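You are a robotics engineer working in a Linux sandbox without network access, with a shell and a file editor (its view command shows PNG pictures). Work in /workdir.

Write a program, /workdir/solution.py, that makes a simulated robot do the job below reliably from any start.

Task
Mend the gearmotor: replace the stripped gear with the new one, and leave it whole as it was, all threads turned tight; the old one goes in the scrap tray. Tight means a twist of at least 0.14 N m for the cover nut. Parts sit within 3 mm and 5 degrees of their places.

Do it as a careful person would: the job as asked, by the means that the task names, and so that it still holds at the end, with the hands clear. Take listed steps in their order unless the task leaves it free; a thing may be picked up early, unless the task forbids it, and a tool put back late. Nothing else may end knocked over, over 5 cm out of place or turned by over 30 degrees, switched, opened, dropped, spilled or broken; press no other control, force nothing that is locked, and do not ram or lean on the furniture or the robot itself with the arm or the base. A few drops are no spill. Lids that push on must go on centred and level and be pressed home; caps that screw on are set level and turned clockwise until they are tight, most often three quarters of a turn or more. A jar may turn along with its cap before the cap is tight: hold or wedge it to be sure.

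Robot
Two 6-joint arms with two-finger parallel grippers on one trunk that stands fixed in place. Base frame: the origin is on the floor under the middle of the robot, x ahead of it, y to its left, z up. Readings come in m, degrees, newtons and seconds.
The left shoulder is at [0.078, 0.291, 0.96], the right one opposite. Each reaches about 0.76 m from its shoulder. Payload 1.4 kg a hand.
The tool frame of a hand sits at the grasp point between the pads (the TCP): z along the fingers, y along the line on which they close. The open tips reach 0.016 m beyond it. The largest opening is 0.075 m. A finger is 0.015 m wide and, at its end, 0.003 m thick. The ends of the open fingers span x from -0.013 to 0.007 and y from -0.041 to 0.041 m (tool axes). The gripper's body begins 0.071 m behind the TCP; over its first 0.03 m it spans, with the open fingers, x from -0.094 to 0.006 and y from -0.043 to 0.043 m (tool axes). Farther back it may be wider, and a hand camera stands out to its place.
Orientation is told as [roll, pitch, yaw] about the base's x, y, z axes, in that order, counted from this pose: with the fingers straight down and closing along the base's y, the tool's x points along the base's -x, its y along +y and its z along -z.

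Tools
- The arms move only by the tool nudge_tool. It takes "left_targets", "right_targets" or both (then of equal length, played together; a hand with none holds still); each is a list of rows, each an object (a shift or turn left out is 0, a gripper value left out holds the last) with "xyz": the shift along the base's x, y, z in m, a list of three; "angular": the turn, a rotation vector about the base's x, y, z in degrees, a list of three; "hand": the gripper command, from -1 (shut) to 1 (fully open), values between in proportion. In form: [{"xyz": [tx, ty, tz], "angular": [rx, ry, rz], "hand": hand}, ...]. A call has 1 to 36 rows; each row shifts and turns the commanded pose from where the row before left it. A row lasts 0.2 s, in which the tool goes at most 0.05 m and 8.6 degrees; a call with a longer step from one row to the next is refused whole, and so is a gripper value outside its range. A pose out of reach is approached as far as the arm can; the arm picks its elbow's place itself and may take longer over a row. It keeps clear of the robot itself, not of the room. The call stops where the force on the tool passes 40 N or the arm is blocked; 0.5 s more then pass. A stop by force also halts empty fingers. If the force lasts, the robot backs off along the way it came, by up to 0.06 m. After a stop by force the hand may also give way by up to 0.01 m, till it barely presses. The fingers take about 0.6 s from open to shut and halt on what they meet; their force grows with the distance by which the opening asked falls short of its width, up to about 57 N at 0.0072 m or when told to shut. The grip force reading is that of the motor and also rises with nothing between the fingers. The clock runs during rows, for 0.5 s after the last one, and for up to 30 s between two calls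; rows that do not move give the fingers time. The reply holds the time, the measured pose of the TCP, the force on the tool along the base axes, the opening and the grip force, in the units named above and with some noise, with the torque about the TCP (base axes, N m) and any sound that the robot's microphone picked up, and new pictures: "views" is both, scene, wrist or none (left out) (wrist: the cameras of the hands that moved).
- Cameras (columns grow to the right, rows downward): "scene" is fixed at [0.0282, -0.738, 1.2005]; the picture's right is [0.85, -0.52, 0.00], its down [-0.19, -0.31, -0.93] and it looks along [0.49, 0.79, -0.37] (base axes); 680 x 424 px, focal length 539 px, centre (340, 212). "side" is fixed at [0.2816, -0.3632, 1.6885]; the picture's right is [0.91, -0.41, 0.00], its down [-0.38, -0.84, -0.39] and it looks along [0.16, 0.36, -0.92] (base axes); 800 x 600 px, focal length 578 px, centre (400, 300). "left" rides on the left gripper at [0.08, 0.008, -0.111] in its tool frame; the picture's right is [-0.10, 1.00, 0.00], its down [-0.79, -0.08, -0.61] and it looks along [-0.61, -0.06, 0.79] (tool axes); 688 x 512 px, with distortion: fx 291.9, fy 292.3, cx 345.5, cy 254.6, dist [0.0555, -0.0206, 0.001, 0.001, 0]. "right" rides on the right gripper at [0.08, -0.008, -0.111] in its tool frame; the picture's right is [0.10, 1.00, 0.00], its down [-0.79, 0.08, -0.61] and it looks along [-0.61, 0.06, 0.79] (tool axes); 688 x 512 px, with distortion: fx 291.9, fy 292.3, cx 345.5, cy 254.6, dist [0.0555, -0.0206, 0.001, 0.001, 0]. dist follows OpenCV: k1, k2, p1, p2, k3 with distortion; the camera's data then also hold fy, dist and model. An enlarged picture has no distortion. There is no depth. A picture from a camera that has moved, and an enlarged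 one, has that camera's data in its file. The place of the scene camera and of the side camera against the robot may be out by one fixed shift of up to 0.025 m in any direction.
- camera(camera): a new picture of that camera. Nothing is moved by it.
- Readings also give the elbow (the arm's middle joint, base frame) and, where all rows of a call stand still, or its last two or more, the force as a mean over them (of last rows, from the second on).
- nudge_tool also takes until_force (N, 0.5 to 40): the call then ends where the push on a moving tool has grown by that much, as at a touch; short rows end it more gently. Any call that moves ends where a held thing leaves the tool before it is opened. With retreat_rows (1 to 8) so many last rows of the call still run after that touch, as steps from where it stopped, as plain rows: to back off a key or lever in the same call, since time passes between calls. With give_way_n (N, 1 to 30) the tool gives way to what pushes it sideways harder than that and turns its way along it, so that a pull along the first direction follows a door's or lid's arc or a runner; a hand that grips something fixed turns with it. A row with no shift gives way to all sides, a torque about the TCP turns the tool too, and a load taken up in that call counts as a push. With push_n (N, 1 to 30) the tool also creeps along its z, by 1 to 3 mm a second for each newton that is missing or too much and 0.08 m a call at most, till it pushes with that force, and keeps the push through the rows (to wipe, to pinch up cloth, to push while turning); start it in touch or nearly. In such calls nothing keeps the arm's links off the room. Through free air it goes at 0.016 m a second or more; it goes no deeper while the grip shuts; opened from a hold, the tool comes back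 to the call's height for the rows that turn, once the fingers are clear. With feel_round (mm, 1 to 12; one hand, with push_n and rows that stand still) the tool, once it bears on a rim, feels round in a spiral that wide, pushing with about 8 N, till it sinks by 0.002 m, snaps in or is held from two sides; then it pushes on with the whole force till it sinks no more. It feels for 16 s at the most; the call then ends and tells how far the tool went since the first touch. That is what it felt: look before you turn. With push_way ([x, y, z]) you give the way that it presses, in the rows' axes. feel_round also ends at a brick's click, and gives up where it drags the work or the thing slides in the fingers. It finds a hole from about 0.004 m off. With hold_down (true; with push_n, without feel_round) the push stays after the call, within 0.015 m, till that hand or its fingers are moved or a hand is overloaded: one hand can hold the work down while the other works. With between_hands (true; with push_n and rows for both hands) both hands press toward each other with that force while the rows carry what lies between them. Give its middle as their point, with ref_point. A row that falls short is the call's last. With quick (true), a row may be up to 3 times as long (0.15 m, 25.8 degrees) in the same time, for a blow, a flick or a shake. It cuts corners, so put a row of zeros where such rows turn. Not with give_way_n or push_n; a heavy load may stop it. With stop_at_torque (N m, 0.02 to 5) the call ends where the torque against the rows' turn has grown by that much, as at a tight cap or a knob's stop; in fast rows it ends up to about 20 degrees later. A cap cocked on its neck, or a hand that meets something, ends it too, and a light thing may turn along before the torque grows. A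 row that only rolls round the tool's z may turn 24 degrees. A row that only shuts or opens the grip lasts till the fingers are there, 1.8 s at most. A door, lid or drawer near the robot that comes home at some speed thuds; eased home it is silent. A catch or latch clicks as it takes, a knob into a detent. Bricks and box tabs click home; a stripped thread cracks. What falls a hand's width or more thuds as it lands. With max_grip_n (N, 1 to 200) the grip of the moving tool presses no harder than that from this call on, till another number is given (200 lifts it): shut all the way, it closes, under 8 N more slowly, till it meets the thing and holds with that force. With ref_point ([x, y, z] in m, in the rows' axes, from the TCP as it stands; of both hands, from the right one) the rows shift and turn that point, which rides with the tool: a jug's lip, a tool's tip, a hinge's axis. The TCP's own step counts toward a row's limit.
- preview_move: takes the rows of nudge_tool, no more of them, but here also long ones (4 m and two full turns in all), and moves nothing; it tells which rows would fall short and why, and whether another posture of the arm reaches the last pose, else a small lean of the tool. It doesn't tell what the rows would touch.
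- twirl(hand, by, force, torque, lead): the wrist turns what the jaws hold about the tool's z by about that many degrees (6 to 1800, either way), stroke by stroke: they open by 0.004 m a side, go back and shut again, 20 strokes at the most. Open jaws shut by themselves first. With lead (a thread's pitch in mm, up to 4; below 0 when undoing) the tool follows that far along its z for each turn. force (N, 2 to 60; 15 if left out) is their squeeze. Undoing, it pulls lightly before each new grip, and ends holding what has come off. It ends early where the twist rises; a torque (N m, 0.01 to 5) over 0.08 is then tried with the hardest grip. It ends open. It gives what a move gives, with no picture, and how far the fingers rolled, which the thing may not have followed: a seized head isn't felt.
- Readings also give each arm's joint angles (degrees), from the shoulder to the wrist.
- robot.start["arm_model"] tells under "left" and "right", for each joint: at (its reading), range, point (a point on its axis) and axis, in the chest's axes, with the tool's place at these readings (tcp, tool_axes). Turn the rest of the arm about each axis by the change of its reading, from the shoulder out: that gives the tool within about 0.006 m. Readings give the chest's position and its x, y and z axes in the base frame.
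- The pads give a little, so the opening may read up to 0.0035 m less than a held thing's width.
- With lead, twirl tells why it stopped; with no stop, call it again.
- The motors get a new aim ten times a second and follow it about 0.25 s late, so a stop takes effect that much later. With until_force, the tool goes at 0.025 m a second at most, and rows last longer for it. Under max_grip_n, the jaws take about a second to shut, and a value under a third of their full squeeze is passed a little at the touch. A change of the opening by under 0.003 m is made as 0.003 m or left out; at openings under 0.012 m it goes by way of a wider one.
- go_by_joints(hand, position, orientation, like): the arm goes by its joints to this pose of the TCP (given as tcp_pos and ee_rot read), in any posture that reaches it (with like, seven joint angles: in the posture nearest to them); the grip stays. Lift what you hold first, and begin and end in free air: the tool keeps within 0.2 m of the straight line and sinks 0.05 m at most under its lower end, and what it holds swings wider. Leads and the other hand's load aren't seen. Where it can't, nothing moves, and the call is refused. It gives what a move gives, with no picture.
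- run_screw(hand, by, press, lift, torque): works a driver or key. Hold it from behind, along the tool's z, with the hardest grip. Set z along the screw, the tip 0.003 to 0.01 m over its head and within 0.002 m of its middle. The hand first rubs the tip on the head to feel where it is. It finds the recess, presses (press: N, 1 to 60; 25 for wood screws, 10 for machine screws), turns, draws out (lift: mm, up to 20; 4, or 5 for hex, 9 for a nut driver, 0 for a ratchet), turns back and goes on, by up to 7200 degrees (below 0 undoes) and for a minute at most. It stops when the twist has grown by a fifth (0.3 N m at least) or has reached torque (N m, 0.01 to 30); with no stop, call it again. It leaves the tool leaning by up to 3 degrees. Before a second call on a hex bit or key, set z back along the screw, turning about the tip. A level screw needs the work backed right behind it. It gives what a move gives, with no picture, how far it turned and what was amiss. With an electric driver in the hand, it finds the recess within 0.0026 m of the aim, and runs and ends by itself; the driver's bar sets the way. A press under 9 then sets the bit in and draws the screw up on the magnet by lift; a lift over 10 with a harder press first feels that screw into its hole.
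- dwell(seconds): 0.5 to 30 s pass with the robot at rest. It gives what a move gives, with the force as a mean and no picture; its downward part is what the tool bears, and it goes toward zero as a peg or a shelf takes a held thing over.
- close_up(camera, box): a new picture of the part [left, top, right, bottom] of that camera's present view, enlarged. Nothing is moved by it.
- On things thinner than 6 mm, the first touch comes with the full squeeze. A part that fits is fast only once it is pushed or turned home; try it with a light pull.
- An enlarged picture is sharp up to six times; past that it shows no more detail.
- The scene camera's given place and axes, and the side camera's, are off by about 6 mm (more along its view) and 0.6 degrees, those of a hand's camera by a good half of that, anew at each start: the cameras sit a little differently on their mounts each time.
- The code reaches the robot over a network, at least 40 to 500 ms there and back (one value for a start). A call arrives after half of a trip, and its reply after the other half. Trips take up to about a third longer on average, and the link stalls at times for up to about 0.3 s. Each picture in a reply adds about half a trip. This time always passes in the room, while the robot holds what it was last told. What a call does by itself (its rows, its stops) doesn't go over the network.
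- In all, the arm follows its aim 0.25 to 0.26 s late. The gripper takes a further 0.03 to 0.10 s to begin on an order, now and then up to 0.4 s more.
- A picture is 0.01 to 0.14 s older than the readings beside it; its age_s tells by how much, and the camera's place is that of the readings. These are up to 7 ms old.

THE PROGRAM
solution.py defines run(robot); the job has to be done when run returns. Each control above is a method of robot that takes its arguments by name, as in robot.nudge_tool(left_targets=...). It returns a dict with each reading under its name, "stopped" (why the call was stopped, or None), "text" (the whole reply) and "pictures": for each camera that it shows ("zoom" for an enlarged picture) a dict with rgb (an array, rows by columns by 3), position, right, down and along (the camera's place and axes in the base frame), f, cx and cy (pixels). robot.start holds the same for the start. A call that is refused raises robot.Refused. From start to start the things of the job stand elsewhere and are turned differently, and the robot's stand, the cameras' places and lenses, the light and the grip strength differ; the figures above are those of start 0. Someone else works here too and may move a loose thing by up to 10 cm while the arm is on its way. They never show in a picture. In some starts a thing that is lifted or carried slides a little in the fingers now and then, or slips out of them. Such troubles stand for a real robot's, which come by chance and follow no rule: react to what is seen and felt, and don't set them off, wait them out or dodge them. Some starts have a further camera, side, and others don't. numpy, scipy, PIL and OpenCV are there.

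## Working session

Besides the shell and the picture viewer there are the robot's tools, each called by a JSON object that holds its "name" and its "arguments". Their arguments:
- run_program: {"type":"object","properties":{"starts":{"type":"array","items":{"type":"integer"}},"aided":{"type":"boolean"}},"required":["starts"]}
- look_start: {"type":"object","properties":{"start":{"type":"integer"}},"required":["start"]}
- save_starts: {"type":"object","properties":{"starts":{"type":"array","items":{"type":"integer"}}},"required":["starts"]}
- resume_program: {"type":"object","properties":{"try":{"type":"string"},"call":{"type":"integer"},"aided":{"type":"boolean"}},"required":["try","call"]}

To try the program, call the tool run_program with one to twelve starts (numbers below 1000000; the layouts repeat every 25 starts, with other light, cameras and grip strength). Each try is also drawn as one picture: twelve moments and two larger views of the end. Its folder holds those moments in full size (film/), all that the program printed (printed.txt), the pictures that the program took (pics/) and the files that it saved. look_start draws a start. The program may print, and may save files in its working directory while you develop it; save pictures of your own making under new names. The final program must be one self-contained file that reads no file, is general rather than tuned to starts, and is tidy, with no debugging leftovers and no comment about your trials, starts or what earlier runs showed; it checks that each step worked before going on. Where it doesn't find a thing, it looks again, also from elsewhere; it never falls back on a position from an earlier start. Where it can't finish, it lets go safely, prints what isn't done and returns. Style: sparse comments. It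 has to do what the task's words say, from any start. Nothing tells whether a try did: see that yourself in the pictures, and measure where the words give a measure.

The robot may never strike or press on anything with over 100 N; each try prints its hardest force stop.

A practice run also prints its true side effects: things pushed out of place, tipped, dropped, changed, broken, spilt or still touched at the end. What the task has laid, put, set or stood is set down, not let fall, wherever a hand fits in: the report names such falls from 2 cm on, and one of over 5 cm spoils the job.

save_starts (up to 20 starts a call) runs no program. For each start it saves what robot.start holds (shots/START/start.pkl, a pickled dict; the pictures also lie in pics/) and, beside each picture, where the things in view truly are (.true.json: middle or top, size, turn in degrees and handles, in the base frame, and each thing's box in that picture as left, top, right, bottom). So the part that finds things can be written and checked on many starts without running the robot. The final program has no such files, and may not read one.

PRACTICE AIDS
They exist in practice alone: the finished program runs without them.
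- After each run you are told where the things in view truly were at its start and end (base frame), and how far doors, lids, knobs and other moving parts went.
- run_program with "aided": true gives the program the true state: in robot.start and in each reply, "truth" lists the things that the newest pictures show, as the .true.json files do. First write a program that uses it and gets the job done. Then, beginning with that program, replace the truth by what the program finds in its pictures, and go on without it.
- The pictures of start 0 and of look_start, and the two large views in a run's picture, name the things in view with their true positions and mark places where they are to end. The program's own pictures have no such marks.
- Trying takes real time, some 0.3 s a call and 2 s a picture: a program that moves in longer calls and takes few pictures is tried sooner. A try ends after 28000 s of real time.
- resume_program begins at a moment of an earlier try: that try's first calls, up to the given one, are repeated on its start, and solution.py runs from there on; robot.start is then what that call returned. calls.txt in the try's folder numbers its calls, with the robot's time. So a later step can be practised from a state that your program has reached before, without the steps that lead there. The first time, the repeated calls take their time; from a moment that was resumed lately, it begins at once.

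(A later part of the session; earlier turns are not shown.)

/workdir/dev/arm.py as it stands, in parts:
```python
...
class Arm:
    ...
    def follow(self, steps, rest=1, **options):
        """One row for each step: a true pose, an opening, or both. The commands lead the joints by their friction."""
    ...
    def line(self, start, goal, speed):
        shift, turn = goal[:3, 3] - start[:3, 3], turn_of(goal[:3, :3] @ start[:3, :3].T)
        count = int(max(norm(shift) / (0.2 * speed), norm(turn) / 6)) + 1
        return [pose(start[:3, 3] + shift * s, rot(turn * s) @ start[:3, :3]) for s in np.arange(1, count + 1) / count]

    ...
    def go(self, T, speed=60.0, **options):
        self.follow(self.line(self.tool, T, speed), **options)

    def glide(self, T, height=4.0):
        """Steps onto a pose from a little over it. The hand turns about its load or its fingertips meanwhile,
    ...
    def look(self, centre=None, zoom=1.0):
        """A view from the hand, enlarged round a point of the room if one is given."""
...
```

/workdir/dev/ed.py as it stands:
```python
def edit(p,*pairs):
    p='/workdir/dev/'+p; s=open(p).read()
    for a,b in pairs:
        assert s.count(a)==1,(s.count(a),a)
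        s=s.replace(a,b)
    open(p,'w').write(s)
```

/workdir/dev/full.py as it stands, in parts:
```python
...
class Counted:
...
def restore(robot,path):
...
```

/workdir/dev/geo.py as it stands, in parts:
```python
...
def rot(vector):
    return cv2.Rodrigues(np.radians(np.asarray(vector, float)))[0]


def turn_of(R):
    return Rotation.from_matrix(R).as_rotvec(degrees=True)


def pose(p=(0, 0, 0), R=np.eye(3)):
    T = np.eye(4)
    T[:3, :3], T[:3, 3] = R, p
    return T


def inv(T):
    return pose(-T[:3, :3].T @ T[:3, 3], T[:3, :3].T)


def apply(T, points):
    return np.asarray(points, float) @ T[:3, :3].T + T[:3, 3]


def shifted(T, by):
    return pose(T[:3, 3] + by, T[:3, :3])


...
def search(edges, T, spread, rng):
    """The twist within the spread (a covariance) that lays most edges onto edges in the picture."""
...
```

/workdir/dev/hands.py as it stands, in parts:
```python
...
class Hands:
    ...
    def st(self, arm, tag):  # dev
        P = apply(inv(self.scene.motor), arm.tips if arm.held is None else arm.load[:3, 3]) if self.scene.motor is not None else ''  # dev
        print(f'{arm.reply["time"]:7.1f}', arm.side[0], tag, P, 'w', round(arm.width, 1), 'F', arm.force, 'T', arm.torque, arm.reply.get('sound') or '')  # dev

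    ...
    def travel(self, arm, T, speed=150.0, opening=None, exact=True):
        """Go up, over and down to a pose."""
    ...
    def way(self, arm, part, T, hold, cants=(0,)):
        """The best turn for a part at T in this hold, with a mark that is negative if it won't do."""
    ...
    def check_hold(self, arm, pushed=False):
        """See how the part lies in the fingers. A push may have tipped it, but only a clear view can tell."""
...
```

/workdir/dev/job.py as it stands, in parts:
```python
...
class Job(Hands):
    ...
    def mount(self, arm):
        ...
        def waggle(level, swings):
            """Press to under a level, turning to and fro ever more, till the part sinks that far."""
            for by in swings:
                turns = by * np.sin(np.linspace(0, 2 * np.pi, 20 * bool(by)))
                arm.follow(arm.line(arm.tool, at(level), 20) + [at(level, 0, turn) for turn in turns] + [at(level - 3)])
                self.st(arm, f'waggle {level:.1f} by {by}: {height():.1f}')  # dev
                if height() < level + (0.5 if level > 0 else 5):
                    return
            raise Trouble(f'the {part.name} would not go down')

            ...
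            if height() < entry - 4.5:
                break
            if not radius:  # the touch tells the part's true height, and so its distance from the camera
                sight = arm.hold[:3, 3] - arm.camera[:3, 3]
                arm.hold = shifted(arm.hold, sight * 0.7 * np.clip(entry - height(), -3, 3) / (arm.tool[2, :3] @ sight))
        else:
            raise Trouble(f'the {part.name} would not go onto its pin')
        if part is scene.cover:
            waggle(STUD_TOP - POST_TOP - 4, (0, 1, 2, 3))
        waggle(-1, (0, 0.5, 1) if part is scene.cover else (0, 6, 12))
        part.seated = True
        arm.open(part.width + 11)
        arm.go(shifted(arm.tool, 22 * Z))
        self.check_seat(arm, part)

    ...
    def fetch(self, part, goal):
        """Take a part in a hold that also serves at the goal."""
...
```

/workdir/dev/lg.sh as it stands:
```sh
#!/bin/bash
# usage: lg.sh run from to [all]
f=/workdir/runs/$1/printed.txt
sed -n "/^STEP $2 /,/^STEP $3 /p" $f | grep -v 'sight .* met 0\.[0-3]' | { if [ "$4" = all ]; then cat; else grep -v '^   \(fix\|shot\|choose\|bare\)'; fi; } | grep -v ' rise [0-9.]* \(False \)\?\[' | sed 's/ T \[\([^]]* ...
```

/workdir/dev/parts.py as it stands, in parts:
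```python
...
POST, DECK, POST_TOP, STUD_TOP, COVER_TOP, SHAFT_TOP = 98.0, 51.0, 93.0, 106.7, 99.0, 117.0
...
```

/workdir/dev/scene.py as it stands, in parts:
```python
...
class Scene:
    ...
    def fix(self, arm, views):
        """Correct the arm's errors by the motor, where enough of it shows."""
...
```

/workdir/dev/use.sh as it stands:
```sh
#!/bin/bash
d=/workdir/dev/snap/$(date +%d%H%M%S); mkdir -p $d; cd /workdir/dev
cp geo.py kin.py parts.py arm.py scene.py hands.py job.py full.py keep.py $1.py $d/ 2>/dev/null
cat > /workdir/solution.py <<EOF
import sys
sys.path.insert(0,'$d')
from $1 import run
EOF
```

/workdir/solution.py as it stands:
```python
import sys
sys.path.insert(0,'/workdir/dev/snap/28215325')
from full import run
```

View /workdir/runs/037_start167/film.png

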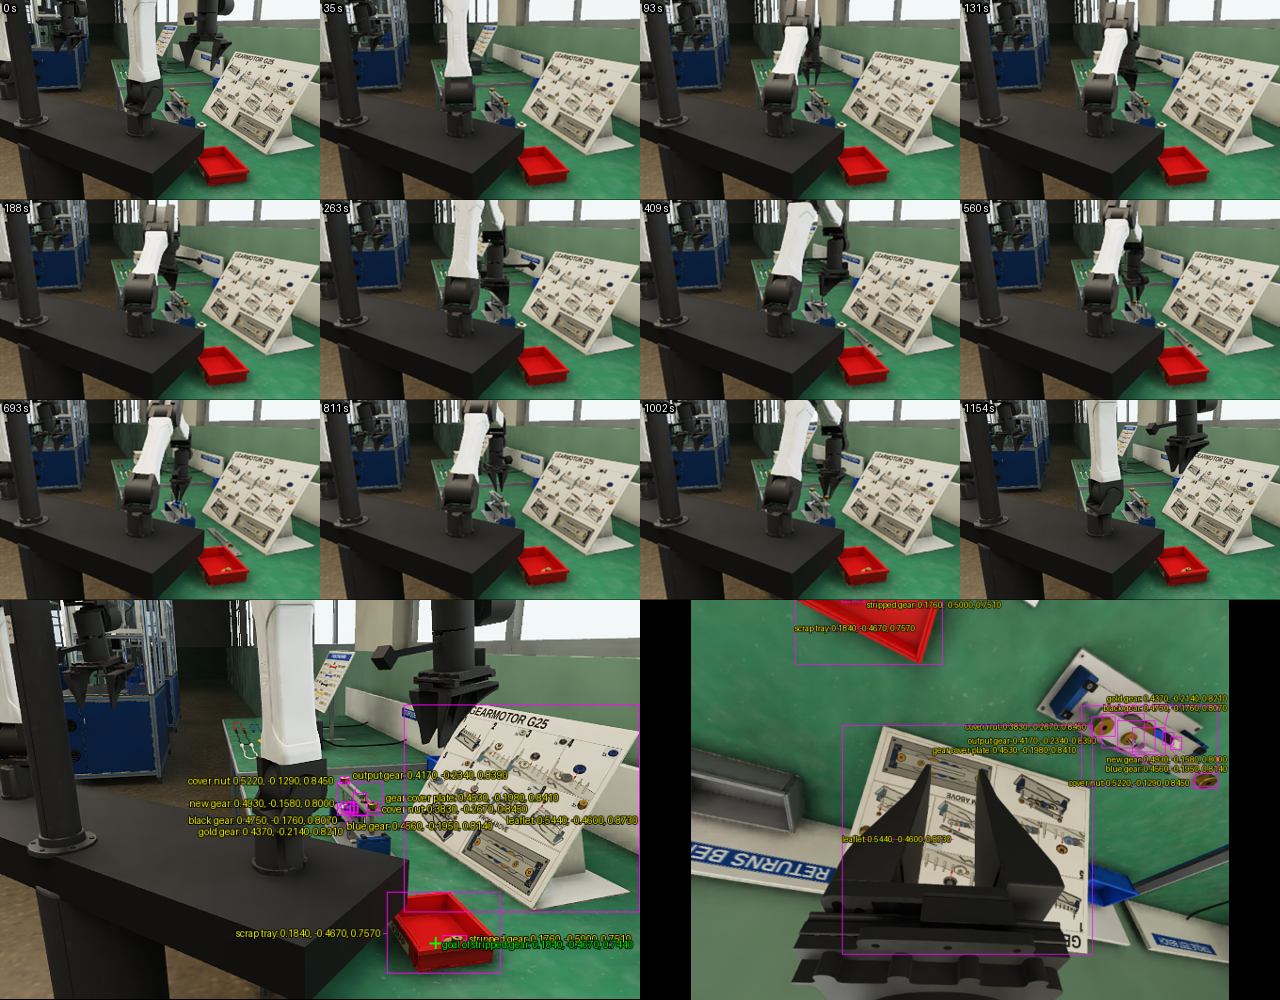

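```bash
cd /workdir/dev; grep -n '^STEP 13' ../runs/037_start211/printed.txt ../runs/036_start118/printed.txt ../runs/036_start124/printed.txt; W=170 bash lg.sh 037_start211 13 14 all | grep -v choose | head -24; grep -n ' 83[0-9]\.\| 84[0-9]\.' ../runs/037_start211/calls.txt | cut -c1-100 | head; cat exp20.py
```

```text
../runs/037_start211/printed.txt:518:STEP 13 call 401 real 2156
../runs/036_start118/printed.txt:702:STEP 13 call 493 real 2644
../runs/036_start124/printed.txt:497:STEP 13 call 415 real 2224
STEP 13 call 401 real 2156
== refit cover at 794.8
 fix left True 0.74 maha 7.1 dtool [ 1.22 -1.54 1.42] [-0.32 -0.18 -0.35] [ -9. 25. 95. 59. 89. -101.]
 shot 46 over cover
 sight cover met 0.88 d [ 3.69 1.22 0.29 -0.38 -0.82 -0.31]
 colour 1.0
 fix left True 0.65 maha 2.5 dtool [ 0.45 -0.79 1.41] [-0.06 -0.15 -0.28] [ -9. 36. 104. 39. 88. -101.]
 shot 47 over cover
 sight cover met 0.86 d [-2.95 -1.08 0.63 0.12 -0.01 -0.19]
 814.3 l at cover [-10.9 -78.16 10.18] w 19.8 F [-1.8 0. 0.7] T[-0.03 0. 0. ] 
 815.8 l gripped [-10.93 -78.74 10.29] w 7.2 F [-1.1 -0.8 0.4] T[0.06 0.02 0.01] 
 fix left True 0.88 maha 0.9 dtool [ 0.15 0.75 -0.15] [ 0.17 -0.03 -0. ] [ -9. 45. 50. 84. 89. -101.]
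 fix left True 0.88 maha 3.8 dtool [ 0.05 -0.23 2.25] [-0.01 -0.24 -0. ] [ -9. 44. 64. 72. 89. -101.]
 shot 48 held cover
 sight cover met 0.88 d [-0.37 0.89 0.58 0.37 0.43 0.02]
 831.0 l pushed -8.4 [ -0.11 -0.3 108.93] w 7.2 F [-0.5 0. -0.3] T[-0.07 0.03 0. ] 
 832.7 l waggle 9.7 by 0: 14.7 [ 0.57 -0.28 107.59] w 7.2 F [-0.6 0.1 4.1] T[0.16 0.03 0.04] 
 838.4 l waggle 9.7 by 1: 14.8 [ 0.81 1.9 107.67] w 7.2 F [1.3 0.6 5.4] T[ 0.23 0.03 -0.02] 
 844.0 l waggle 9.7 by 2: 14.9 [ 1.31 2.71 107.77] w 7.2 F [1.1 0. 5.9] T[ 0.13 0.04 -0.05] 
 849.7 l waggle 9.7 by 3: 15.0 [ 1.25 2.44 107.64] w 7.2 F [-1.9 -0.2 1.5] T[0.17 0.02 0. ] 
Trouble: the cover would not go down.
 fix left True 0.79 maha 1.3 dtool [-0.09 0.41 0.44] [ 0.18 -0.07 -0.19] [ -9. 26. 94. 60. 88. -100.]
 shot 49 hover cover
 bare 0.06 4 of 723
422:422 831.0 s nudge_tool
423:423 832.7 s nudge_tool
424:424 838.4 s nudge_tool
425:425 844.0 s nudge_tool
426:426 849.7 s nudge_tool
import full
from full import *
import re
def run(robot):
    s=int(re.search(r'start(\d+)',os.getcwd()).group(1))
    if s==118: return full.run(robot,'031_start118/state8.pkl',8,8)
    robot=Counted(robot)
    h=restore(robot,{121:'031_start121',14:'030_start14'}[s]+'/state1.pkl'); nut=h.scene.nuts[0]
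    try:
        nut.last,nut.T,nut.dropped=nut.T,None,True
        h.find(nut)
        print('STEP 0 call',robot.n); h.insist(h.remove,nut); dump(h,'state1.pkl')
        print('STEP 1 call',robot.n); h.insist(h.fasten,nut)
        print('DONE')
    except Exception: traceback.print_exc(file=__import__('sys').stdout)
    try: h.withdraw()
    except Exception: traceback.print_exc(file=__import__('sys').stdout)
    print('\n'*3+'.'*1500)
```

```bash
cd /workdir/dev; cat > exp21.py <<'EOF'
import full
from full import *
import re
def run(robot):
    s=int(re.search(r'start(\d+)',os.getcwd()).group(1))
    robot=Counted(robot)
    h=restore(robot,{211:'037_start211',118:'036_start118'}[s]+'/state13.pkl'); sc=h.scene; part=sc.cover
    try:
        arm=h.fetch(part,sc.motor@part.home)[0]
        G,entry=h.way(arm,part,sc.motor@part.home,arm.hold)[1],part.entry
        def at(height,aside=0.0,turn=0.0): return shifted(G,Z*height+aside)@pose(part.bore,rot(Z*turn))@pose(-part.bore)@inv(arm.hold)
        def height(): return (apply(arm.load,part.bore)-G[:3,3])[2]
        def see(tag):
            keep=arm.error.copy(),arm.doubt.copy(),arm.fixed_at,arm.hold.copy()
            h.check_hold(arm); L=inv(G)@arm.load
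            print('SEE',tag,'far',apply(L,-98*X),'bore',apply(L,part.bore),'near',apply(L,98*X),'turn',turn_of(L[:3,:3]))
            arm.error,arm.doubt,arm.fixed_at,arm.hold=keep
        h.travel(arm,at(entry+65),exact=False); sc.fix(arm,[arm.look()])
        studs=STUD_TOP-POST_TOP
        for bias in (0,0.4,-0.4,0.8,-0.8,1.3,-1.3):
            h.travel(arm,at(entry+11,0,bias)); h.check_hold(arm)
            steps=arm.glide(at(entry-0.5,0,bias),4.5)
            arm.follow(arm.line(arm.tool,steps[0],50)+steps[1:]+[at(entry-d,0,bias) for d in (3,5,7)])
            h.st(arm,f'BIAS {bias} pushed {height()-entry:.1f}')
            if height()<entry-4.5:
                arm.follow(arm.line(arm.tool,at(studs-4,0,bias),20)+[at(studs-7,0,bias)])
                h.st(arm,f'first {height():.1f}')
                if height()>studs-3.5:
                    see('stuck')
                    for turn in (0,0.5,-0.5,1,-1,1.6,-1.6):
                        arm.follow([at(studs+rise,0,turn+bias) for rise in (3,5,5,5,2,-1,-4,-7)])
                        h.st(arm,f'peck {turn} {height():.1f}')
                        if height()<studs-3.5: break
            arm.go(shifted(arm.tool,Z*(entry+6-height())),25)
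        print('DONE')
    except Exception: traceback.print_exc(file=__import__('sys').stdout)
    print('\n'*3+'.'*1500)
EOF
bash use.sh exp21
```

```text
(no output)
```

{"name": "resume_program", "arguments": {"try": "037_start211", "call": 401}}

```text
start 211: the program ran to its end; ended at 1017 s after 123 calls; force stops 0; side effects: rw cover is still touched; picture: runs/038_start211/film.png
truly, at the start (base frame, m): new gear middle [0.483, -0.089, 0.747], turned -26.0 degrees; black gear middle [0.51, 0.211, 0.807], turned -90.0 degrees; blue gear middle [0.51, 0.185, 0.814], turned -90.0 degrees; gold gear middle [0.51, 0.158, 0.821], turned -90.0 degrees; output gear middle [0.51, 0.129, 0.839], turned -90.0 degrees; gear cover plate middle [0.51, 0.18, 0.841], turned -90.0 degrees; cover nut middle [0.51, 0.278, 0.845], turned -90.0 degrees; cover nut middle [0.51, 0.082, 0.845], turned -90.0 degrees; stripped gear middle [0.51, 0.237, 0.8], turned -90.0 degrees; scrap tray top [0.51, -0.2, 0.744], turned -90.0 degrees; scrap tray middle [0.51, -0.2, 0.757], turned -90.0 degrees
truly, at the end (base frame, m): new gear middle [0.51, 0.237, 0.8], turned 63.0 degrees; black gear middle [0.51, 0.211, 0.807], turned -83.0 degrees; blue gear middle [0.51, 0.185, 0.814], turned -84.0 degrees; gold gear middle [0.51, 0.158, 0.821], turned -85.0 degrees; output gear middle [0.51, 0.129, 0.839], turned -91.0 degrees; gear cover plate middle [0.515, 0.178, 0.869], turned -93.0 degrees; cover nut middle [0.497, 0.347, 0.746], turned -26.0 degrees; cover nut middle [0.495, -0.005, 0.746], turned -4.0 degrees; stripped gear middle [0.509, -0.208, 0.751], turned -28.0 degrees; scrap tray top [0.51, -0.2, 0.744], turned -90.0 degrees; leaflet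 middle [0.685, 0.168, 0.873], turned -97.0 degrees; scrap tray middle [0.51, -0.2, 0.757], turned -90.0 degrees
9.24] w 7.2 F [0.4 0.4 5. ] T [0.1  0.01 0.04] 
   fix left True  0.88 maha 2.5 dtool [0.24 0.03 1.11] [-0.1  -0.07  0.19] [ -9.  45.  66.  68.  89. -99.]
   shot 15 held cover
   sight cover met 0.89 d [ 0.15  0.03  0.22 -0.16 -0.31 -0.03]
SEE stuck far [-96.77   4.02  16.37] bore [52.49  0.77 17.43] near [99.18 -0.25 17.77] turn [ 0.05 -0.41 -1.25]
  998.8 l peck 0 16.3 [  0.87   1.75 109.23] w 7.2 F [0.3 0.2 3.7] T [0.07 0.07 0.01] 
 1001.4 l peck 0.5 16.5 [  0.18   2.06 109.43] w 7.2 F [ 0.9 -1.1  6.3] T [ 0.29  0.07 -0.01] 
 1004.1 l peck -0.5 16.2 [  1.12   3.06 109.02] w 7.2 F [0.1 0.4 5.5] T [0.25 0.04 0.04] 
 1006.8 l peck 1 16.6 [  0.62   1.46 109.42] w 7.2 F [ 1.8 -0.5  5.8] T [0.24 0.04 0.02] 
 1009.5 l peck -1 16.2 [  0.71   3.6  109.01] w 7.2 F [-2.5 -0.1  3.1] T [ 0.11 -0.02  0.02] 
 1012.2 l peck 1.6 16.5 [  0.87   0.39 109.21] w 7.2 F [2.1 0.  7.2] T [0.21 0.03 0.01] 
 1014.9 l peck -1.6 16.2 [  0.7    3.24 109.01] w 7.2 F [ 1.8 -0.9  4.9] T [0.23 0.07 0.02] 
DONE



........................................................................................................................................................................................................................................................................................................................................................................................................................................................................................................................................................................................................................................................................................................................................................................................................................................................................................................................................................................................................................................................................................................................................................................................................................................................................................................................................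....................................................................................................................................................................................................................
```

```bash
cd /workdir/dev; grep -v '   shot\|sight\|colour\|choose\|^\.\.\.\|   fix' ../runs/038_start211/printed.txt | sed 's/  */ /g' | cut -c1-140
```

```text
 814.0 l at cover [-10.37 -78.46 10.02] w 19.8 F [-0.6 0.1 1.4] T [ 0.03 -0.02 0.03] 
 815.5 l gripped [-10.77 -78.16 10.51] w 7.2 F [-0.3 -0.4 0.9] T [0.02 0.03 0.02] 
 831.0 l BIAS 0 pushed -9.0 [ -0.3 -0.78 108.24] w 7.2 F [ 0.3 -0.4 -0.2] T [-0.07 0.05 0. ] 
 832.7 l first 14.3 [ 0.2 -0.1 107.42] w 7.2 F [0.9 0.4 5.5] T [0.26 0. 0.07] 
SEE stuck far [-97.44 0.15 14.68] bore [51.86 -0.46 16.17] near [98.55 -0.65 16.64] turn [-0.1 -0.57 -0.23]
 837.7 l peck 0 14.3 [ 0.59 -0.1 107.42] w 7.2 F [0.3 0.6 4.7] T [0.17 0. 0.04] 
 840.5 l peck 0.5 14.4 [ 0.09 -1.41 107.52] w 7.2 F [ 0.4 -0.4 4.9] T [0.16 0.02 0.04] 
 843.1 l peck -0.5 14.6 [ -0.71 -0.4 107.71] w 7.2 F [ 0.5 -0.5 6.3] T [0.24 0.02 0.01] 
 845.9 l peck 1 14.1 [ -0.2 -1.51 107.22] w 7.2 F [ 0.4 -0.1 5.6] T [0.15 0. 0.02] 
 848.6 l peck -1 14.1 [ 0.34 -0.27 107.32] w 7.2 F [0.4 0.7 5.9] T [0.17 0.06 0.04] 
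 851.3 l peck 1.6 13.7 [ -0.69 -2.78 106.96] w 7.2 F [-0.7 0.1 4.9] T [ 0.25 -0.01 0. ] 
 854.0 l peck -1.6 14.1 [ -0.52 0.21 107.21] w 7.2 F [ 1.7 -0.5 6.6] T [0.21 0.05 0.1 ] 
 862.9 l BIAS 0.4 pushed -7.3 [ -0.17 -0.08 109.92] w 7.2 F [0.4 1.4 0.5] T [-0.09 0.04 0.01] 
 864.6 l first 15.5 [ 0.52 0.35 108.59] w 7.2 F [ 0.9 -1.2 6. ] T [0.2 0.02 0.02] 
SEE stuck far [-97.13 -0.34 14.8 ] bore [52.16 0.33 16.37] near [98.85 0.54 16.87] turn [-0.28 -0.61 0.25]
 869.8 l peck 0 15.6 [ 0.71 -0.51 108.7 ] w 7.2 F [-0.2 0.2 5.4] T [0.22 0.03 0.04] 
 872.4 l peck 0.5 15.6 [ -1.53 -0.55 108.71] w 7.2 F [ 1.9 -0.3 6.1] T [0.38 0.01 0.02] 
 875.1 l peck -0.5 3.9 [-0.99 -0.75 97.13] w 7.2 F [ 0. -0.1 -0.6] T [-0.03 0.05 0.03] 
 884.3 l BIAS -0.4 pushed -7.0 [ 0.13 1.05 110.01] w 7.2 F [ 1.9 -0.2 -0.6] T [-0.1 -0.01 0.05] 
 886.0 l first 16.7 [ 0.58 1.03 109.6 ] w 7.2 F [ 1.1 -0.2 6. ] T [0.24 0.01 0.03] 
SEE stuck far [-97.16 2.03 15.67] bore [52.13 0.73 17.59] near [98.82 0.32 18.19] turn [ 0.08 -0.74 -0.5 ]
 891.2 l peck 0 16.4 [ 0.93 0.3 109.41] w 7.2 F [1.4 0.4 4.3] T [0.16 0.06 0.03] 
 893.9 l peck 0.5 16.4 [ 0.14 0.58 109.41] w 7.2 F [-0.2 0.2 5.9] T [0.19 0.02 0. ] 
 896.6 l peck -0.5 16.1 [ 0.28 0.7 109.22] w 7.2 F [0.5 0.5 6.1] T [0.19 0.04 0.04] 
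 899.3 l peck 1 5.7 [-0.25 -0.4 98.85] w 7.2 F [-0.2 -0.1 -0.4] T [ 0. 0.04 -0.01] 
 908.5 l BIAS 0.8 pushed -7.2 [ -0.04 -0.12 110.02] w 7.2 F [-0.1 -0.6 -0.6] T [-0.01 0.02 -0.02] 
 910.2 l first 16.1 [ 0.38 0.05 109.08] w 7.2 F [2. 0.5 7.1] T [0.31 0.06 0.03] 
SEE stuck far [-97.29 -1.15 15.41] bore [51.98 0.77 16.97] near [98.68 1.38 17.46] turn [-0.09 -0.6 0.74]
 915.4 l peck 0 16.2 [ 0.56 0.36 109.07] w 7.2 F [-0.6 -0.2 4.3] T [ 0.14 -0.01 0.01] 
 918.1 l peck 0.5 16.1 [ 0.32 -1.28 108.98] w 7.2 F [-0.6 0.3 4. ] T [ 0.28 0.02 -0.01] 
 920.8 l peck -0.5 16.3 [ 0.12 0.54 109.17] w 7.2 F [ 1.4 -0.1 4.4] T [0.25 0.05 0. ] 
 923.5 l peck 1 15.8 [ 0.83 -2.16 108.68] w 7.2 F [-1.6 0.5 6.7] T [ 0.2 0.03 -0.02] 
 926.2 l peck -1 5.5 [-0.88 -0.19 98.6 ] w 7.2 F [-0.8 0.4 -1.3] T [ 0.02 -0.04 0. ] 
 935.2 l BIAS -0.8 pushed -7.1 [ 0.16 1.21 109.9 ] w 7.2 F [-0.7 -1. 0. ] T [0.07 0.03 0.03] 
 936.9 l first 16.3 [ 0. 1.36 109.19] w 7.2 F [-0.5 -0.6 5.1] T [0.24 0.05 0.04] 
SEE stuck far [-97.74 2.24 16.33] bore [51.55 0.76 17.28] near [98.24 0.3 17.58] turn [ 0.26 -0.37 -0.57]
 942.1 l peck 0 16.2 [ 0.5 1.21 109.19] w 7.2 F [-0.4 0. 3.8] T [0.13 0.04 0.02] 
 944.8 l peck 0.5 16.3 [ 0.6 0.81 109.19] w 7.2 F [1.2 0. 5. ] T [0.25 0.08 0.02] 
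 947.5 l peck -0.5 16.3 [ 0.9 2.34 109.28] w 7.2 F [2.1 0.2 5.2] T [0.25 0.05 0.03] 
 950.2 l peck 1 16.5 [ 1.21 1.33 109.39] w 7.2 F [2.2 0.2 5.8] T [0.19 0. 0.04] 
 952.9 l peck -1 16.0 [ -0.05 2.94 108.99] w 7.2 F [0.6 0.2 5.1] T [0.23 0.05 0.04] 
 955.6 l peck 1.6 3.8 [-0.29 -0.69 96.93] w 7.2 F [ 0.7 0.6 -0.6] T [-0.01 0.01 -0.06] 
 964.9 l BIAS 1.3 pushed -7.4 [ -0.13 -0.73 109.77] w 7.2 F [0.3 0.4 0. ] T [-0.05 0. -0.03] 
 966.5 l first 16.2 [ 0.41 -0.7 109.26] w 7.2 F [1.3 0.1 6.1] T [0.26 0. 0.04] 
SEE stuck far [-97.65 -3.17 16.44] bore [51.6 0.73 16.5 ] near [98.28 1.95 16.52] turn [ 0.4 -0.02 1.5 ]
 971.7 l peck 0 16.3 [ -0.25 -0.39 109.26] w 7.2 F [0. 0.2 5.4] T [0.25 0.02 0.03] 
 974.4 l peck 0.5 16.4 [ -0.44 -0.96 109.35] w 7.2 F [ 1.2 -0.5 5.4] T [0.25 0.02 0.02] 
 977.1 l peck -0.5 14.5 [ 0.64 0.25 106.65] w 7.2 F [1.3 1. 3. ] T [-0.26 0.05 -0.04] 
 979.7 l peck 1 14.5 [ 0.71 0.74 106.99] w 7.2 F [0.5 2. 2.3] T [-0.16 0. -0.09] 
 982.4 l peck -1 4.7 [ 0.79 -0.66 97.77] w 7.2 F [ 3.4 -1. 1.3] T [ 0.27 -0.06 -0.05] 
 992.0 l BIAS -1.3 pushed -6.9 [ 0.47 1.57 110.03] w 7.2 F [ 1.7 -1.2 1.8] T [0.26 0.05 0.02] 
 993.7 l first 16.2 [ 1.03 1.78 109.24] w 7.2 F [0.4 0.4 5. ] T [0.1 0.01 0.04] 
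SEE stuck far [-96.77 4.02 16.37] bore [52.49 0.77 17.43] near [99.18 -0.25 17.77] turn [ 0.05 -0.41 -1.25]
 998.8 l peck 0 16.3 [ 0.87 1.75 109.23] w 7.2 F [0.3 0.2 3.7] T [0.07 0.07 0.01] 
 1001.4 l peck 0.5 16.5 [ 0.18 2.06 109.43] w 7.2 F [ 0.9 -1.1 6.3] T [ 0.29 0.07 -0.01] 
 1004.1 l peck -0.5 16.2 [ 1.12 3.06 109.02] w 7.2 F [0.1 0.4 5.5] T [0.25 0.04 0.04] 
 1006.8 l peck 1 16.6 [ 0.62 1.46 109.42] w 7.2 F [ 1.8 -0.5 5.8] T [0.24 0.04 0.02] 
 1009.5 l peck -1 16.2 [ 0.71 3.6 109.01] w 7.2 F [-2.5 -0.1 3.1] T [ 0.11 -0.02 0.02] 
 1012.2 l peck 1.6 16.5 [ 0.87 0.39 109.21] w 7.2 F [2.1 0. 7.2] T [0.21 0.03 0.01] 
 1014.9 l peck -1.6 16.2 [ 0.7 3.24 109.01] w 7.2 F [ 1.8 -0.9 4.9] T [0.23 0.07 0.02] 
DONE
```

```bash
cd /workdir/dev; python - <<'EOF'
from ed import edit
edit('exp21.py',
("""                    see('stuck')
                    for turn in (0,0.5,-0.5,1,-1,1.6,-1.6):
                        arm.follow([at(studs+rise,0,turn+bias) for rise in (3,5,5,5,2,-1,-4,-7)])
                        h.st(arm,f'peck {turn} {height():.1f}')
                        if height()<studs-3.5: break
""","""                    for by in (1.5,-2.5,3):
                        time=np.linspace(-1,1,61)
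                        rows=[at(studs-3,G[:3,0]*(by*t+du),bias+by*np.sin(4*np.pi*t)) for t in time]
                        for k in range(0,60,15):
                            arm.follow(rows[k:k+15],rest=0); h.st(arm,f'   by {by} {time[k+15]:.1f}: {height():.1f}')
                        arm.follow([at(studs-7,0,bias)])
                        h.st(arm,f'sweep {by} {height():.1f}')
                        if height()<studs-3.5: break
"""),
("for bias in (0,0.4,-0.4,0.8,-0.8,1.3,-1.3):","for bias,du in ((0,0),(0.4,0),(-0.4,0),(0.8,0),(-0.8,0),(0,1),(0.5,-2),(-0.5,-1)):"),
("steps=arm.glide(at(entry-0.5,0,bias),4.5)","steps=arm.glide(at(entry-0.5,0,bias),4.5); U=G[:3,0]*du"),
("arm.follow(arm.line(arm.tool,at(studs-4,0,bias),20)+[at(studs-7,0,bias)])","arm.follow(arm.line(arm.tool,at(studs-4,U,bias),20)+[at(studs-7,U,bias)])"),
("f'BIAS {bias} pushed","f'BIAS {bias} {du} pushed"))
EOF
bash use.sh exp21
```

```text
(no output)
```

{"name": "resume_program", "arguments": {"try": "037_start211", "call": 401}}

```text
start 211: the program ran to its end; ended at 1080 s after 122 calls; force stops 0; side effects: rw cover is still touched; picture: runs/039_start211/film.png
truly, at the start (base frame, m): new gear middle [0.483, -0.089, 0.747], turned -26.0 degrees; black gear middle [0.51, 0.211, 0.807], turned -90.0 degrees; blue gear middle [0.51, 0.185, 0.814], turned -90.0 degrees; gold gear middle [0.51, 0.158, 0.821], turned -90.0 degrees; output gear middle [0.51, 0.129, 0.839], turned -90.0 degrees; gear cover plate middle [0.51, 0.18, 0.841], turned -90.0 degrees; cover nut middle [0.51, 0.278, 0.845], turned -90.0 degrees; cover nut middle [0.51, 0.082, 0.845], turned -90.0 degrees; stripped gear middle [0.51, 0.237, 0.8], turned -90.0 degrees; scrap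 tray top [0.51, -0.2, 0.744], turned -90.0 degrees; scrap tray middle [0.51, -0.2, 0.757], turned -90.0 degrees
truly, at the end (base frame, m): new gear middle [0.51, 0.237, 0.8], turned 63.0 degrees; black gear middle [0.51, 0.211, 0.807], turned -83.0 degrees; blue gear middle [0.51, 0.185, 0.814], turned -84.0 degrees; gold gear middle [0.51, 0.158, 0.821], turned -85.0 degrees; output gear middle [0.51, 0.129, 0.839], turned -92.0 degrees; gear cover plate middle [0.51, 0.18, 0.865], turned -90.0 degrees; cover nut middle [0.497, 0.347, 0.746], turned -26.0 degrees; cover nut middle [0.495, -0.005, 0.746], turned -4.0 degrees; stripped gear middle [0.509, -0.208, 0.751], turned -28.0 degrees; scrap tray top [0.51, -0.2, 0.744], turned -90.0 degrees; leaflet middle [0.685, 0.168, 0.873], turned -97.0 degrees; scrap tray middle [0.51, -0.2, 0.757], turned -90.0 degrees
0.   -0.01  0.03] 
 1049.8 l first 13.3 [ -0.34  -0.78 106.49] w 7.2 F [ 0.4 -1.3  3.4] T [0.38 0.06 0.07] 
 1053.8 l    by 1.5 -0.5: 9.7 [ -1.02  -0.32 102.66] w 7.2 F [-0.7  0.  -1.4] T [-0.01 -0.01 -0.05] 
 1057.6 l    by 1.5 0.0: 9.3 [ -1.06   0.01 102.27] w 7.2 F [ 1.5 -1.3 -2.3] T [0.   0.   0.01] 
 1061.5 l    by 1.5 0.5: 10.5 [  0.39  -0.69 103.36] w 7.2 F [ 3.3 -0.4 -0.5] T [-0.02  0.01 -0.01] 
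 1065.3 l    by 1.5 1.0: 8.9 [ -0.55  -0.33 101.88] w 7.2 F [ 0.9  0.  -0.7] T [ 0.02  0.01 -0.02] 
 1066.6 l sweep 1.5 8.0 [  1.28   0.27 100.75] w 7.2 F [1.4 0.9 0.4] T [-0.12 -0.01 -0.06] 
   fix left True  0.91 maha 0.4 dtool [ 0.01 -0.02  0.21] [-0.   -0.03  0.  ] [ -8.  44.  66.  70.  85. -99.]
   shot 9 held cover
   sight cover met 0.84 d [-0.14 -0.03  0.03 -0.14  0.37 -0.02]
 1075.6 l BIAS -0.5 -1 pushed -6.9 [ -0.85   0.23 110.24] w 7.2 F [-0.7 -0.3  0.2] T [-0.02  0.03  0.  ] 
 1077.2 l first 7.1 [ -0.81   0.33 100.14] w 7.2 F [-0.4  0.5 -0.9] T [-0.08 -0.02  0.  ] 
DONE



............................................................................................................................................................................................................................................................................................................................................................................................................................................................................................................................................................................................................................................................................................................................................................................................................................................................................................................................................................................................................................................................................................................................................................................................................................................................................................................................................................................................................................................................................................................................................................
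```

```bash
cd /workdir/dev; grep -v '   shot\|sight\|colour\|choose\|^\.\.\.\|   fix' ../runs/039_start211/printed.txt | sed 's/  */ /g' | cut -c1-120
```

```text
 814.3 l at cover [-10.14 -78.47 10.2 ] w 19.8 F [-1.1 0.1 0. ] T [ 0.03 -0.01 0.01] 
 815.8 l gripped [ -9.91 -78.58 10.29] w 7.2 F [-0.1 -0.4 0.8] T [0.07 0.02 0.08] 
 831.3 l BIAS 0 0 pushed -7.5 [ 0.47 -0.47 109.79] w 7.2 F [0.5 1.2 0.4] T [-0.09 0.06 0.02] 
 833.0 l first 15.8 [ 0.94 -0.46 108.51] w 7.2 F [ 0.7 -0.7 7. ] T [0.19 0.04 0.04] 
 836.9 l by 1.5 -0.5: 16.5 [ 1.8 2.22 109.33] w 7.2 F [2.9 0.1 2.3] T [-0.05 0.01 -0.07] 
 840.8 l by 1.5 0.0: 16.2 [ 1.35 2.96 108.92] w 7.2 F [ 1.5 -1. 1.7] T [ 0.25 0.06 -0.01] 
 844.7 l by 1.5 0.5: 16.5 [ 1.45 2.78 109.21] w 7.2 F [3.2 0.2 1.6] T [-0.08 0.01 -0.01] 
 848.6 l by 1.5 1.0: 16.2 [ 2.59 2.78 108.9 ] w 7.2 F [1.3 0.2 3.5] T [0.09 0.03 0. ] 
 849.9 l sweep 1.5 15.3 [ 1.24 3.13 108.02] w 7.2 F [ 1.3 -0.3 5.3] T [ 0.22 0.04 -0.02] 
 853.8 l by -2.5 -0.5: 15.8 [ 2.36 -0.57 108.52] w 7.2 F [-2. 0.1 0.2] T [-0.12 0. 0. ] 
 857.7 l by -2.5 0.0: 15.9 [ 0.86 0.51 108.62] w 7.2 F [-1.9 -0.1 -0.5] T [-0.07 0. 0.05] 
 861.6 l by -2.5 0.5: 15.5 [ -0.54 -0.77 108.22] w 7.2 F [-4.5 0.7 -0.2] T [0.07 0.01 0.07] 
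 865.5 l by -2.5 1.0: 15.2 [ -1.74 -1.07 108.14] w 7.2 F [-0.7 0.1 -1.1] T [-0.03 0.01 -0.01] 
 866.8 l sweep -2.5 6.5 [ 0.47 -0.06 99.8 ] w 7.2 F [ 0.5 0.2 -1.6] T [-0.02 0.01 0.04] 
 876.0 l BIAS 0.4 0 pushed -7.4 [ -0.64 -0.99 109.99] w 7.2 F [ 0.4 0.2 -0.1] T [0. 0. 0.03] 
 877.6 l first 12.3 [ -0.44 -0.72 105.7 ] w 7.2 F [ 1.1 -0.5 3.7] T [0.37 0.02 0.06] 
 881.5 l by 1.5 -0.5: 9.4 [ -1.15 -0.2 102.8 ] w 7.2 F [ 3.5 -0.5 -1.2] T [0. 0.05 0. ] 
 885.4 l by 1.5 0.0: 8.9 [ -0.1 -0.53 102.18] w 7.2 F [ 0.2 -0.7 -0.9] T [-0.01 -0.02 -0.06] 
 889.2 l by 1.5 0.5: 7.0 [ 0.45 -1.43 100.4 ] w 7.2 F [-1.7 -0.2 -1.1] T [ 0.02 -0.01 -0.02] 
 893.1 l by 1.5 1.0: 7.0 [ 1.05 -1.02 100.4 ] w 7.2 F [ 0.4 -0.1 -0.9] T [-0.07 -0.05 -0.07] 
 894.4 l sweep 1.5 7.0 [ -0.47 -0.73 100.05] w 7.2 F [ 2.6 -0.9 0.2] T [-0.07 -0.03 -0.02] 
 903.6 l BIAS -0.4 0 pushed -8.1 [ -0.19 0.48 109.12] w 7.2 F [ 0.3 -0.7 -0.2] T [-0.01 0. 0.02] 
 905.3 l first 5.8 [-0.39 -0.14 99.03] w 7.2 F [-0.3 -1.3 -1. ] T [ 0. -0.02 0. ] 
 914.6 l BIAS 0.8 0 pushed -6.4 [ 0.7 -0.57 110.78] w 7.2 F [ 0.4 -0.5 -0.1] T [-0.04 0.02 0.02] 
 916.4 l first 16.7 [ 1.67 -0.3 109.54] w 7.2 F [-0.3 -0.4 4.4] T [0.21 0.01 0.03] 
 920.4 l by 1.5 -0.5: 17.2 [ 1.81 0.9 109.92] w 7.2 F [-1.7 -0.8 1.2] T [ 0.15 -0.05 -0.06] 
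 924.2 l by 1.5 0.0: 17.5 [ 1.61 2.63 110.22] w 7.2 F [1.6 0. 2. ] T [ 0.08 0.04 -0.01] 
 928.1 l by 1.5 0.5: 17.6 [ 1.86 2.34 110.31] w 7.2 F [ 2.1 -0.4 2.9] T [ 0.12 0.04 -0.03] 
 931.9 l by 1.5 1.0: 17.3 [ 2.25 1.93 110.01] w 7.2 F [-1.2 0.1 0.6] T [ 0.1 -0.01 -0.08] 
 933.2 l sweep 1.5 16.9 [ 0.61 2.25 109.63] w 7.2 F [ 0.3 -0.8 4.3] T [ 0.21 0.01 -0.05] 
 937.3 l by -2.5 -0.5: 17.0 [ 2.84 -0.54 109.73] w 7.2 F [-4.2 2.1 0.5] T [-0.22 -0.04 0.01] 
 941.1 l by -2.5 0.0: 17.2 [ 0.93 -0.03 109.93] w 7.2 F [-1.7 1.7 1.3] T [-0.11 -0.02 0.01] 
 945.0 l by -2.5 0.5: 17.0 [ 0.2 0.62 109.61] w 7.2 F [-2.2 0.3 1.2] T [ 0.06 -0.04 -0.03] 
 948.9 l by -2.5 1.0: 16.7 [ -0.84 -0.56 109.31] w 7.2 F [-4.1 0.5 -0.1] T [-0.13 -0.04 -0.05] 
 950.1 l sweep -2.5 16.6 [ 1.05 0.42 109.31] w 7.2 F [-2.3 1.2 1. ] T [-0.2 0.03 -0.08] 
 954.0 l by 3 -0.5: 7.3 [ -0.98 -0.65 100.38] w 7.2 F [-3.1 -1.5 -1.3] T [-0.01 -0.02 -0.05] 
 957.9 l by 3 0.0: 7.7 [ 0.38 -0.77 100.89] w 7.2 F [ 2.7 -0.6 -1. ] T [-0.01 0.02 -0.02] 
 961.8 l by 3 0.5: 7.5 [ 0.84 -1.3 100.8 ] w 7.2 F [ 0.9 -0.2 -2.1] T [0.01 0.01 0.02] 
 965.7 l by 3 1.0: 6.8 [ 1.5 -1.21 100.34] w 7.2 F [ 1.4 -0.3 -1.4] T [-0.02 0. 0. ] 
 967.0 l sweep 3 5.4 [-0.26 -0.2 98.71] w 7.2 F [ 4.5 -0.6 -0.2] T [ 0.06 0.03 -0.08] 
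 976.2 l BIAS -0.8 0 pushed -7.2 [ 0.45 1.06 110.11] w 7.2 F [ 0.5 0. -1.6] T [0.02 0.01 0. ] 
 977.9 l first 12.7 [ 0.15 1.08 106.01] w 7.2 F [ 0. -0.8 3.2] T [0.36 0.05 0.08] 
 981.8 l by 1.5 -0.5: 13.6 [ -1.55 3.8 106.91] w 7.2 F [ 3.9 -0.2 -0.4] T [0.14 0.03 0. ] 
 985.6 l by 1.5 0.0: 12.7 [ 0.15 2.42 106.01] w 7.2 F [-3.1 0.6 -0.3] T [ 0.1 -0.02 -0.02] 
 989.5 l by 1.5 0.5: 12.9 [ 0.45 2.93 106.21] w 7.2 F [ 1.3 -0.1 0.3] T [ 0.11 -0.01 -0.04] 
 993.4 l by 1.5 1.0: 12.5 [ 0.6 2.33 105.93] w 7.2 F [1.5 0.3 0.2] T [ 0.13 -0.02 -0.03] 
 994.6 l sweep 1.5 11.4 [ -0.75 2.9 104.72] w 7.2 F [ 2.3 -0.5 3.2] T [ 0.34 0.07 -0.02] 
 998.5 l by -2.5 -0.5: 11.1 [ 0.42 -0.67 104.43] w 7.2 F [-1.8 0.5 -0.3] T [-0.01 0. -0.01] 
 1002.4 l by -2.5 0.0: 11.2 [ -0.69 -0.3 104.53] w 7.2 F [-1.9 0.9 -1.9] T [0.01 0. 0.05] 
 1006.3 l by -2.5 0.5: 10.8 [ -1.05 -0.56 103.89] w 7.2 F [-2.3 -0.2 -1.6] T [ 0.06 -0.04 0.07] 
 1010.2 l by -2.5 1.0: 11.2 [ -0.92 -0.99 104.18] w 7.2 F [-1.7 -0.2 -1.3] T [ 0. -0.01 -0.02] 
 1011.5 l sweep -2.5 9.0 [ 0.54 -0.79 102.09] w 7.2 F [-2.1 0.3 -1.4] T [-0.04 0. 0.06] 
 1020.5 l BIAS 0 1 pushed -7.5 [ -0.28 -1.08 109.78] w 7.2 F [ 0.3 -0.8 -0.5] T [0.01 0.04 0.01] 
 1022.2 l first 12.5 [ 0.82 -1.44 105.78] w 7.2 F [1.4 0.3 3.5] T [0.36 0.02 0.06] 
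 1026.1 l by 1.5 -0.5: 9.2 [ 0.38 -0.36 102.6 ] w 7.2 F [ 1.6 1. -1.4] T [-0.04 0.02 -0.02] 
 1030.0 l by 1.5 0.0: 9.2 [ 0.66 -0.24 102.38] w 7.2 F [ 1.7 0.2 -0.6] T [-0.02 -0.02 0.02] 
 1033.9 l by 1.5 0.5: 9.1 [ 1.72 -0.49 102.39] w 7.2 F [ 1.1 0.1 -1.3] T [-0.03 -0.03 -0.04] 
 1037.7 l by 1.5 1.0: 9.0 [ 2.12 -0.39 102.29] w 7.2 F [ 1.7 -0.7 -1.2] T [-0.07 0.06 -0.02] 
 1039.1 l sweep 1.5 8.3 [ 1.1 -0.61 101.25] w 7.2 F [-1.9 0.3 -1.4] T [-0.02 0. -0.04] 
 1048.2 l BIAS 0.5 -2 pushed -7.3 [ 0.26 -0.76 109.89] w 7.2 F [-0.6 -0.1 -0.5] T [ 0. -0.01 0.03] 
 1049.8 l first 13.3 [ -0.34 -0.78 106.49] w 7.2 F [ 0.4 -1.3 3.4] T [0.38 0.06 0.07] 
 1053.8 l by 1.5 -0.5: 9.7 [ -1.02 -0.32 102.66] w 7.2 F [-0.7 0. -1.4] T [-0.01 -0.01 -0.05] 
 1057.6 l by 1.5 0.0: 9.3 [ -1.06 0.01 102.27] w 7.2 F [ 1.5 -1.3 -2.3] T [0. 0. 0.01] 
 1061.5 l by 1.5 0.5: 10.5 [ 0.39 -0.69 103.36] w 7.2 F [ 3.3 -0.4 -0.5] T [-0.02 0.01 -0.01] 
 1065.3 l by 1.5 1.0: 8.9 [ -0.55 -0.33 101.88] w 7.2 F [ 0.9 0. -0.7] T [ 0.02 0.01 -0.02] 
 1066.6 l sweep 1.5 8.0 [ 1.28 0.27 100.75] w 7.2 F [1.4 0.9 0.4] T [-0.12 -0.01 -0.06] 
 1075.6 l BIAS -0.5 -1 pushed -6.9 [ -0.85 0.23 110.24] w 7.2 F [-0.7 -0.3 0.2] T [-0.02 0.03 0. ] 
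 1077.2 l first 7.1 [ -0.81 0.33 100.14] w 7.2 F [-0.4 0.5 -0.9] T [-0.08 -0.02 0. ] 
DONE
```

```bash
cd /workdir/dev; python - <<'EOF'
from ed import edit
edit('job.py',
('''            """Press to under a level, turning to and fro ever more, till the part sinks that far."""
            for by in swings:
                turns = by * np.sin(np.linspace(0, 2 * np.pi, 20 * bool(by)))
                arm.follow(arm.line(arm.tool, at(level), 20) + [at(level, 0, turn) for turn in turns] + [at(level - 3)])
''','''            """Press to under a level, turning to and fro and drawing lengthwise, till the part sinks that far."""
            for by in swings:
                time = np.sign(by) * np.linspace(-1, 1, 60 * bool(by))
                steps = [at(level, 2.5 * t * scene.motor[:3, 0], by * np.sin(4 * np.pi * t)) for t in time]
                arm.follow(arm.line(arm.tool, at(level), 20) + steps + [at(level), at(level - 3)])
'''),
("waggle(STUD_TOP - POST_TOP - 4, (0, 1, 2, 3))","waggle(STUD_TOP - POST_TOP - 4, (0, 1.5, -2.5, 3, -2))"),
("waggle(-1, (0, 0.5, 1) if part is scene.cover else (0, 6, 12))","waggle(-1, (0, 0.5, -1) if part is scene.cover else (0, 6, -10))"))
EOF
cat build.py; python build.py; cd ..; python dev/lint.py solution.py | grep -v "unused local"; awk 'length>125 {print FILENAME":"FNR": "length}' solution.py | wc -l;  awk 'length>130' solution.py
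```

```text
"""Joins the dev modules into one file."""
import re,sys
out=[]
for name in 'geo kin parts arm scene hands job'.split():
    lines=open(f'/workdir/dev/{name}.py').read().split('\n')
    lines=[l for l in lines if not re.match(r'from (geo|kin|parts|arm|scene|hands) import \*',l) and not l.rstrip().endswith('# dev')]
    out.append('\n'.join(lines).strip('\n'))
s='\n\n\n'.join(out)+'\n'
s=re.sub(r'\n{4,}','\n\n\n',s)
s=re.sub(r'\n{3,}(?=    )','\n\n',s)
open(sys.argv[1] if len(sys.argv)>1 else '/workdir/solution.py','w').write(s)
print(s.count('\n'),'lines')
1774 lines
undefined set()
unused globals {'run'}
unused methods set()
unread attrs set()
unknown attrs {'CELL', 'DOUBT'}
long lines [(860, 134), (948, 131), (956, 143), (957, 131), (966, 142), (970, 134), (985, 137), (1010, 132), (1114, 131), (1115, 135), (1303, 132), (1633, 136), (1742, 139)]
dev []
20
        fits = [(*self.fit_motor(arm, [view], guess, spread), view) for view in views for guess in motor_guesses(view, arm.eye(view))]
        fits = [track(views, part.solids, home @ pose(Z * rise), spread, lambda T: others) for rise in np.arange(0, part.entry, 6)]
        depth, stuff = (a.reshape(pixels.shape[:2]) for a in cast(self.around(arm, view, part), np.zeros(3), view.rays(pixels.reshape(-1, 2))))
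        akin = [STEEL, WHITE] if part.stuff in (STEEL, WHITE) else [BRASS, BROWN] if part.stuff in (BRASS, BROWN) else [part.stuff]
        allowed |= (level == 0) & (self.gaps(self.mat | self.low) < min(part.radius, 50) + 16) & (norm(local, axis=-1) < 560) & (behind < 200)
            foot = cv2.fillConvexPoly(np.zeros((2 * size + 1,) * 2, np.float32), cv2.convexHull(np.rint(corners).astype(np.int32)), 1)
        self.mat |= (view.sample(pixel, bare.astype(np.float32)) > 0.5) & view.inside(pixel) & (seen[..., 2] > 0.5 * norm(seen, axis=-1))
        hull = cv2.fillConvexPoly(np.zeros(self.mat.shape, np.uint8), cv2.convexHull(cv2.findNonZero(self.mat.astype(np.uint8))), 1)
        good = [min(arm.slack(H), arm.slack(shifted(H, 25 * Z)) + 5) > margin and hand_clearance(H, 30, points) > 5 for H in poses]
        runs += [[heading for _, heading in run] for fine, run in itertools.groupby(zip(good, headings), lambda pair: pair[0]) if fine]
        for (turn, reach, pitch), arm in itertools.product(((0, 400, 38), (10, 460, 32), (25, 380, 30), (-15, 340, 42)), self.arms):
        options = [self.choose(part, [T], [arm], cants) for arm in self.ready], [self.choose(part, [goal], [arm]) for arm in self.ready]
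        return steps + [(self.refit, part) for part in (scene.new, *scene.gears, scene.cover)] + [(self.fasten, nut) for nut in scene.nuts]
```

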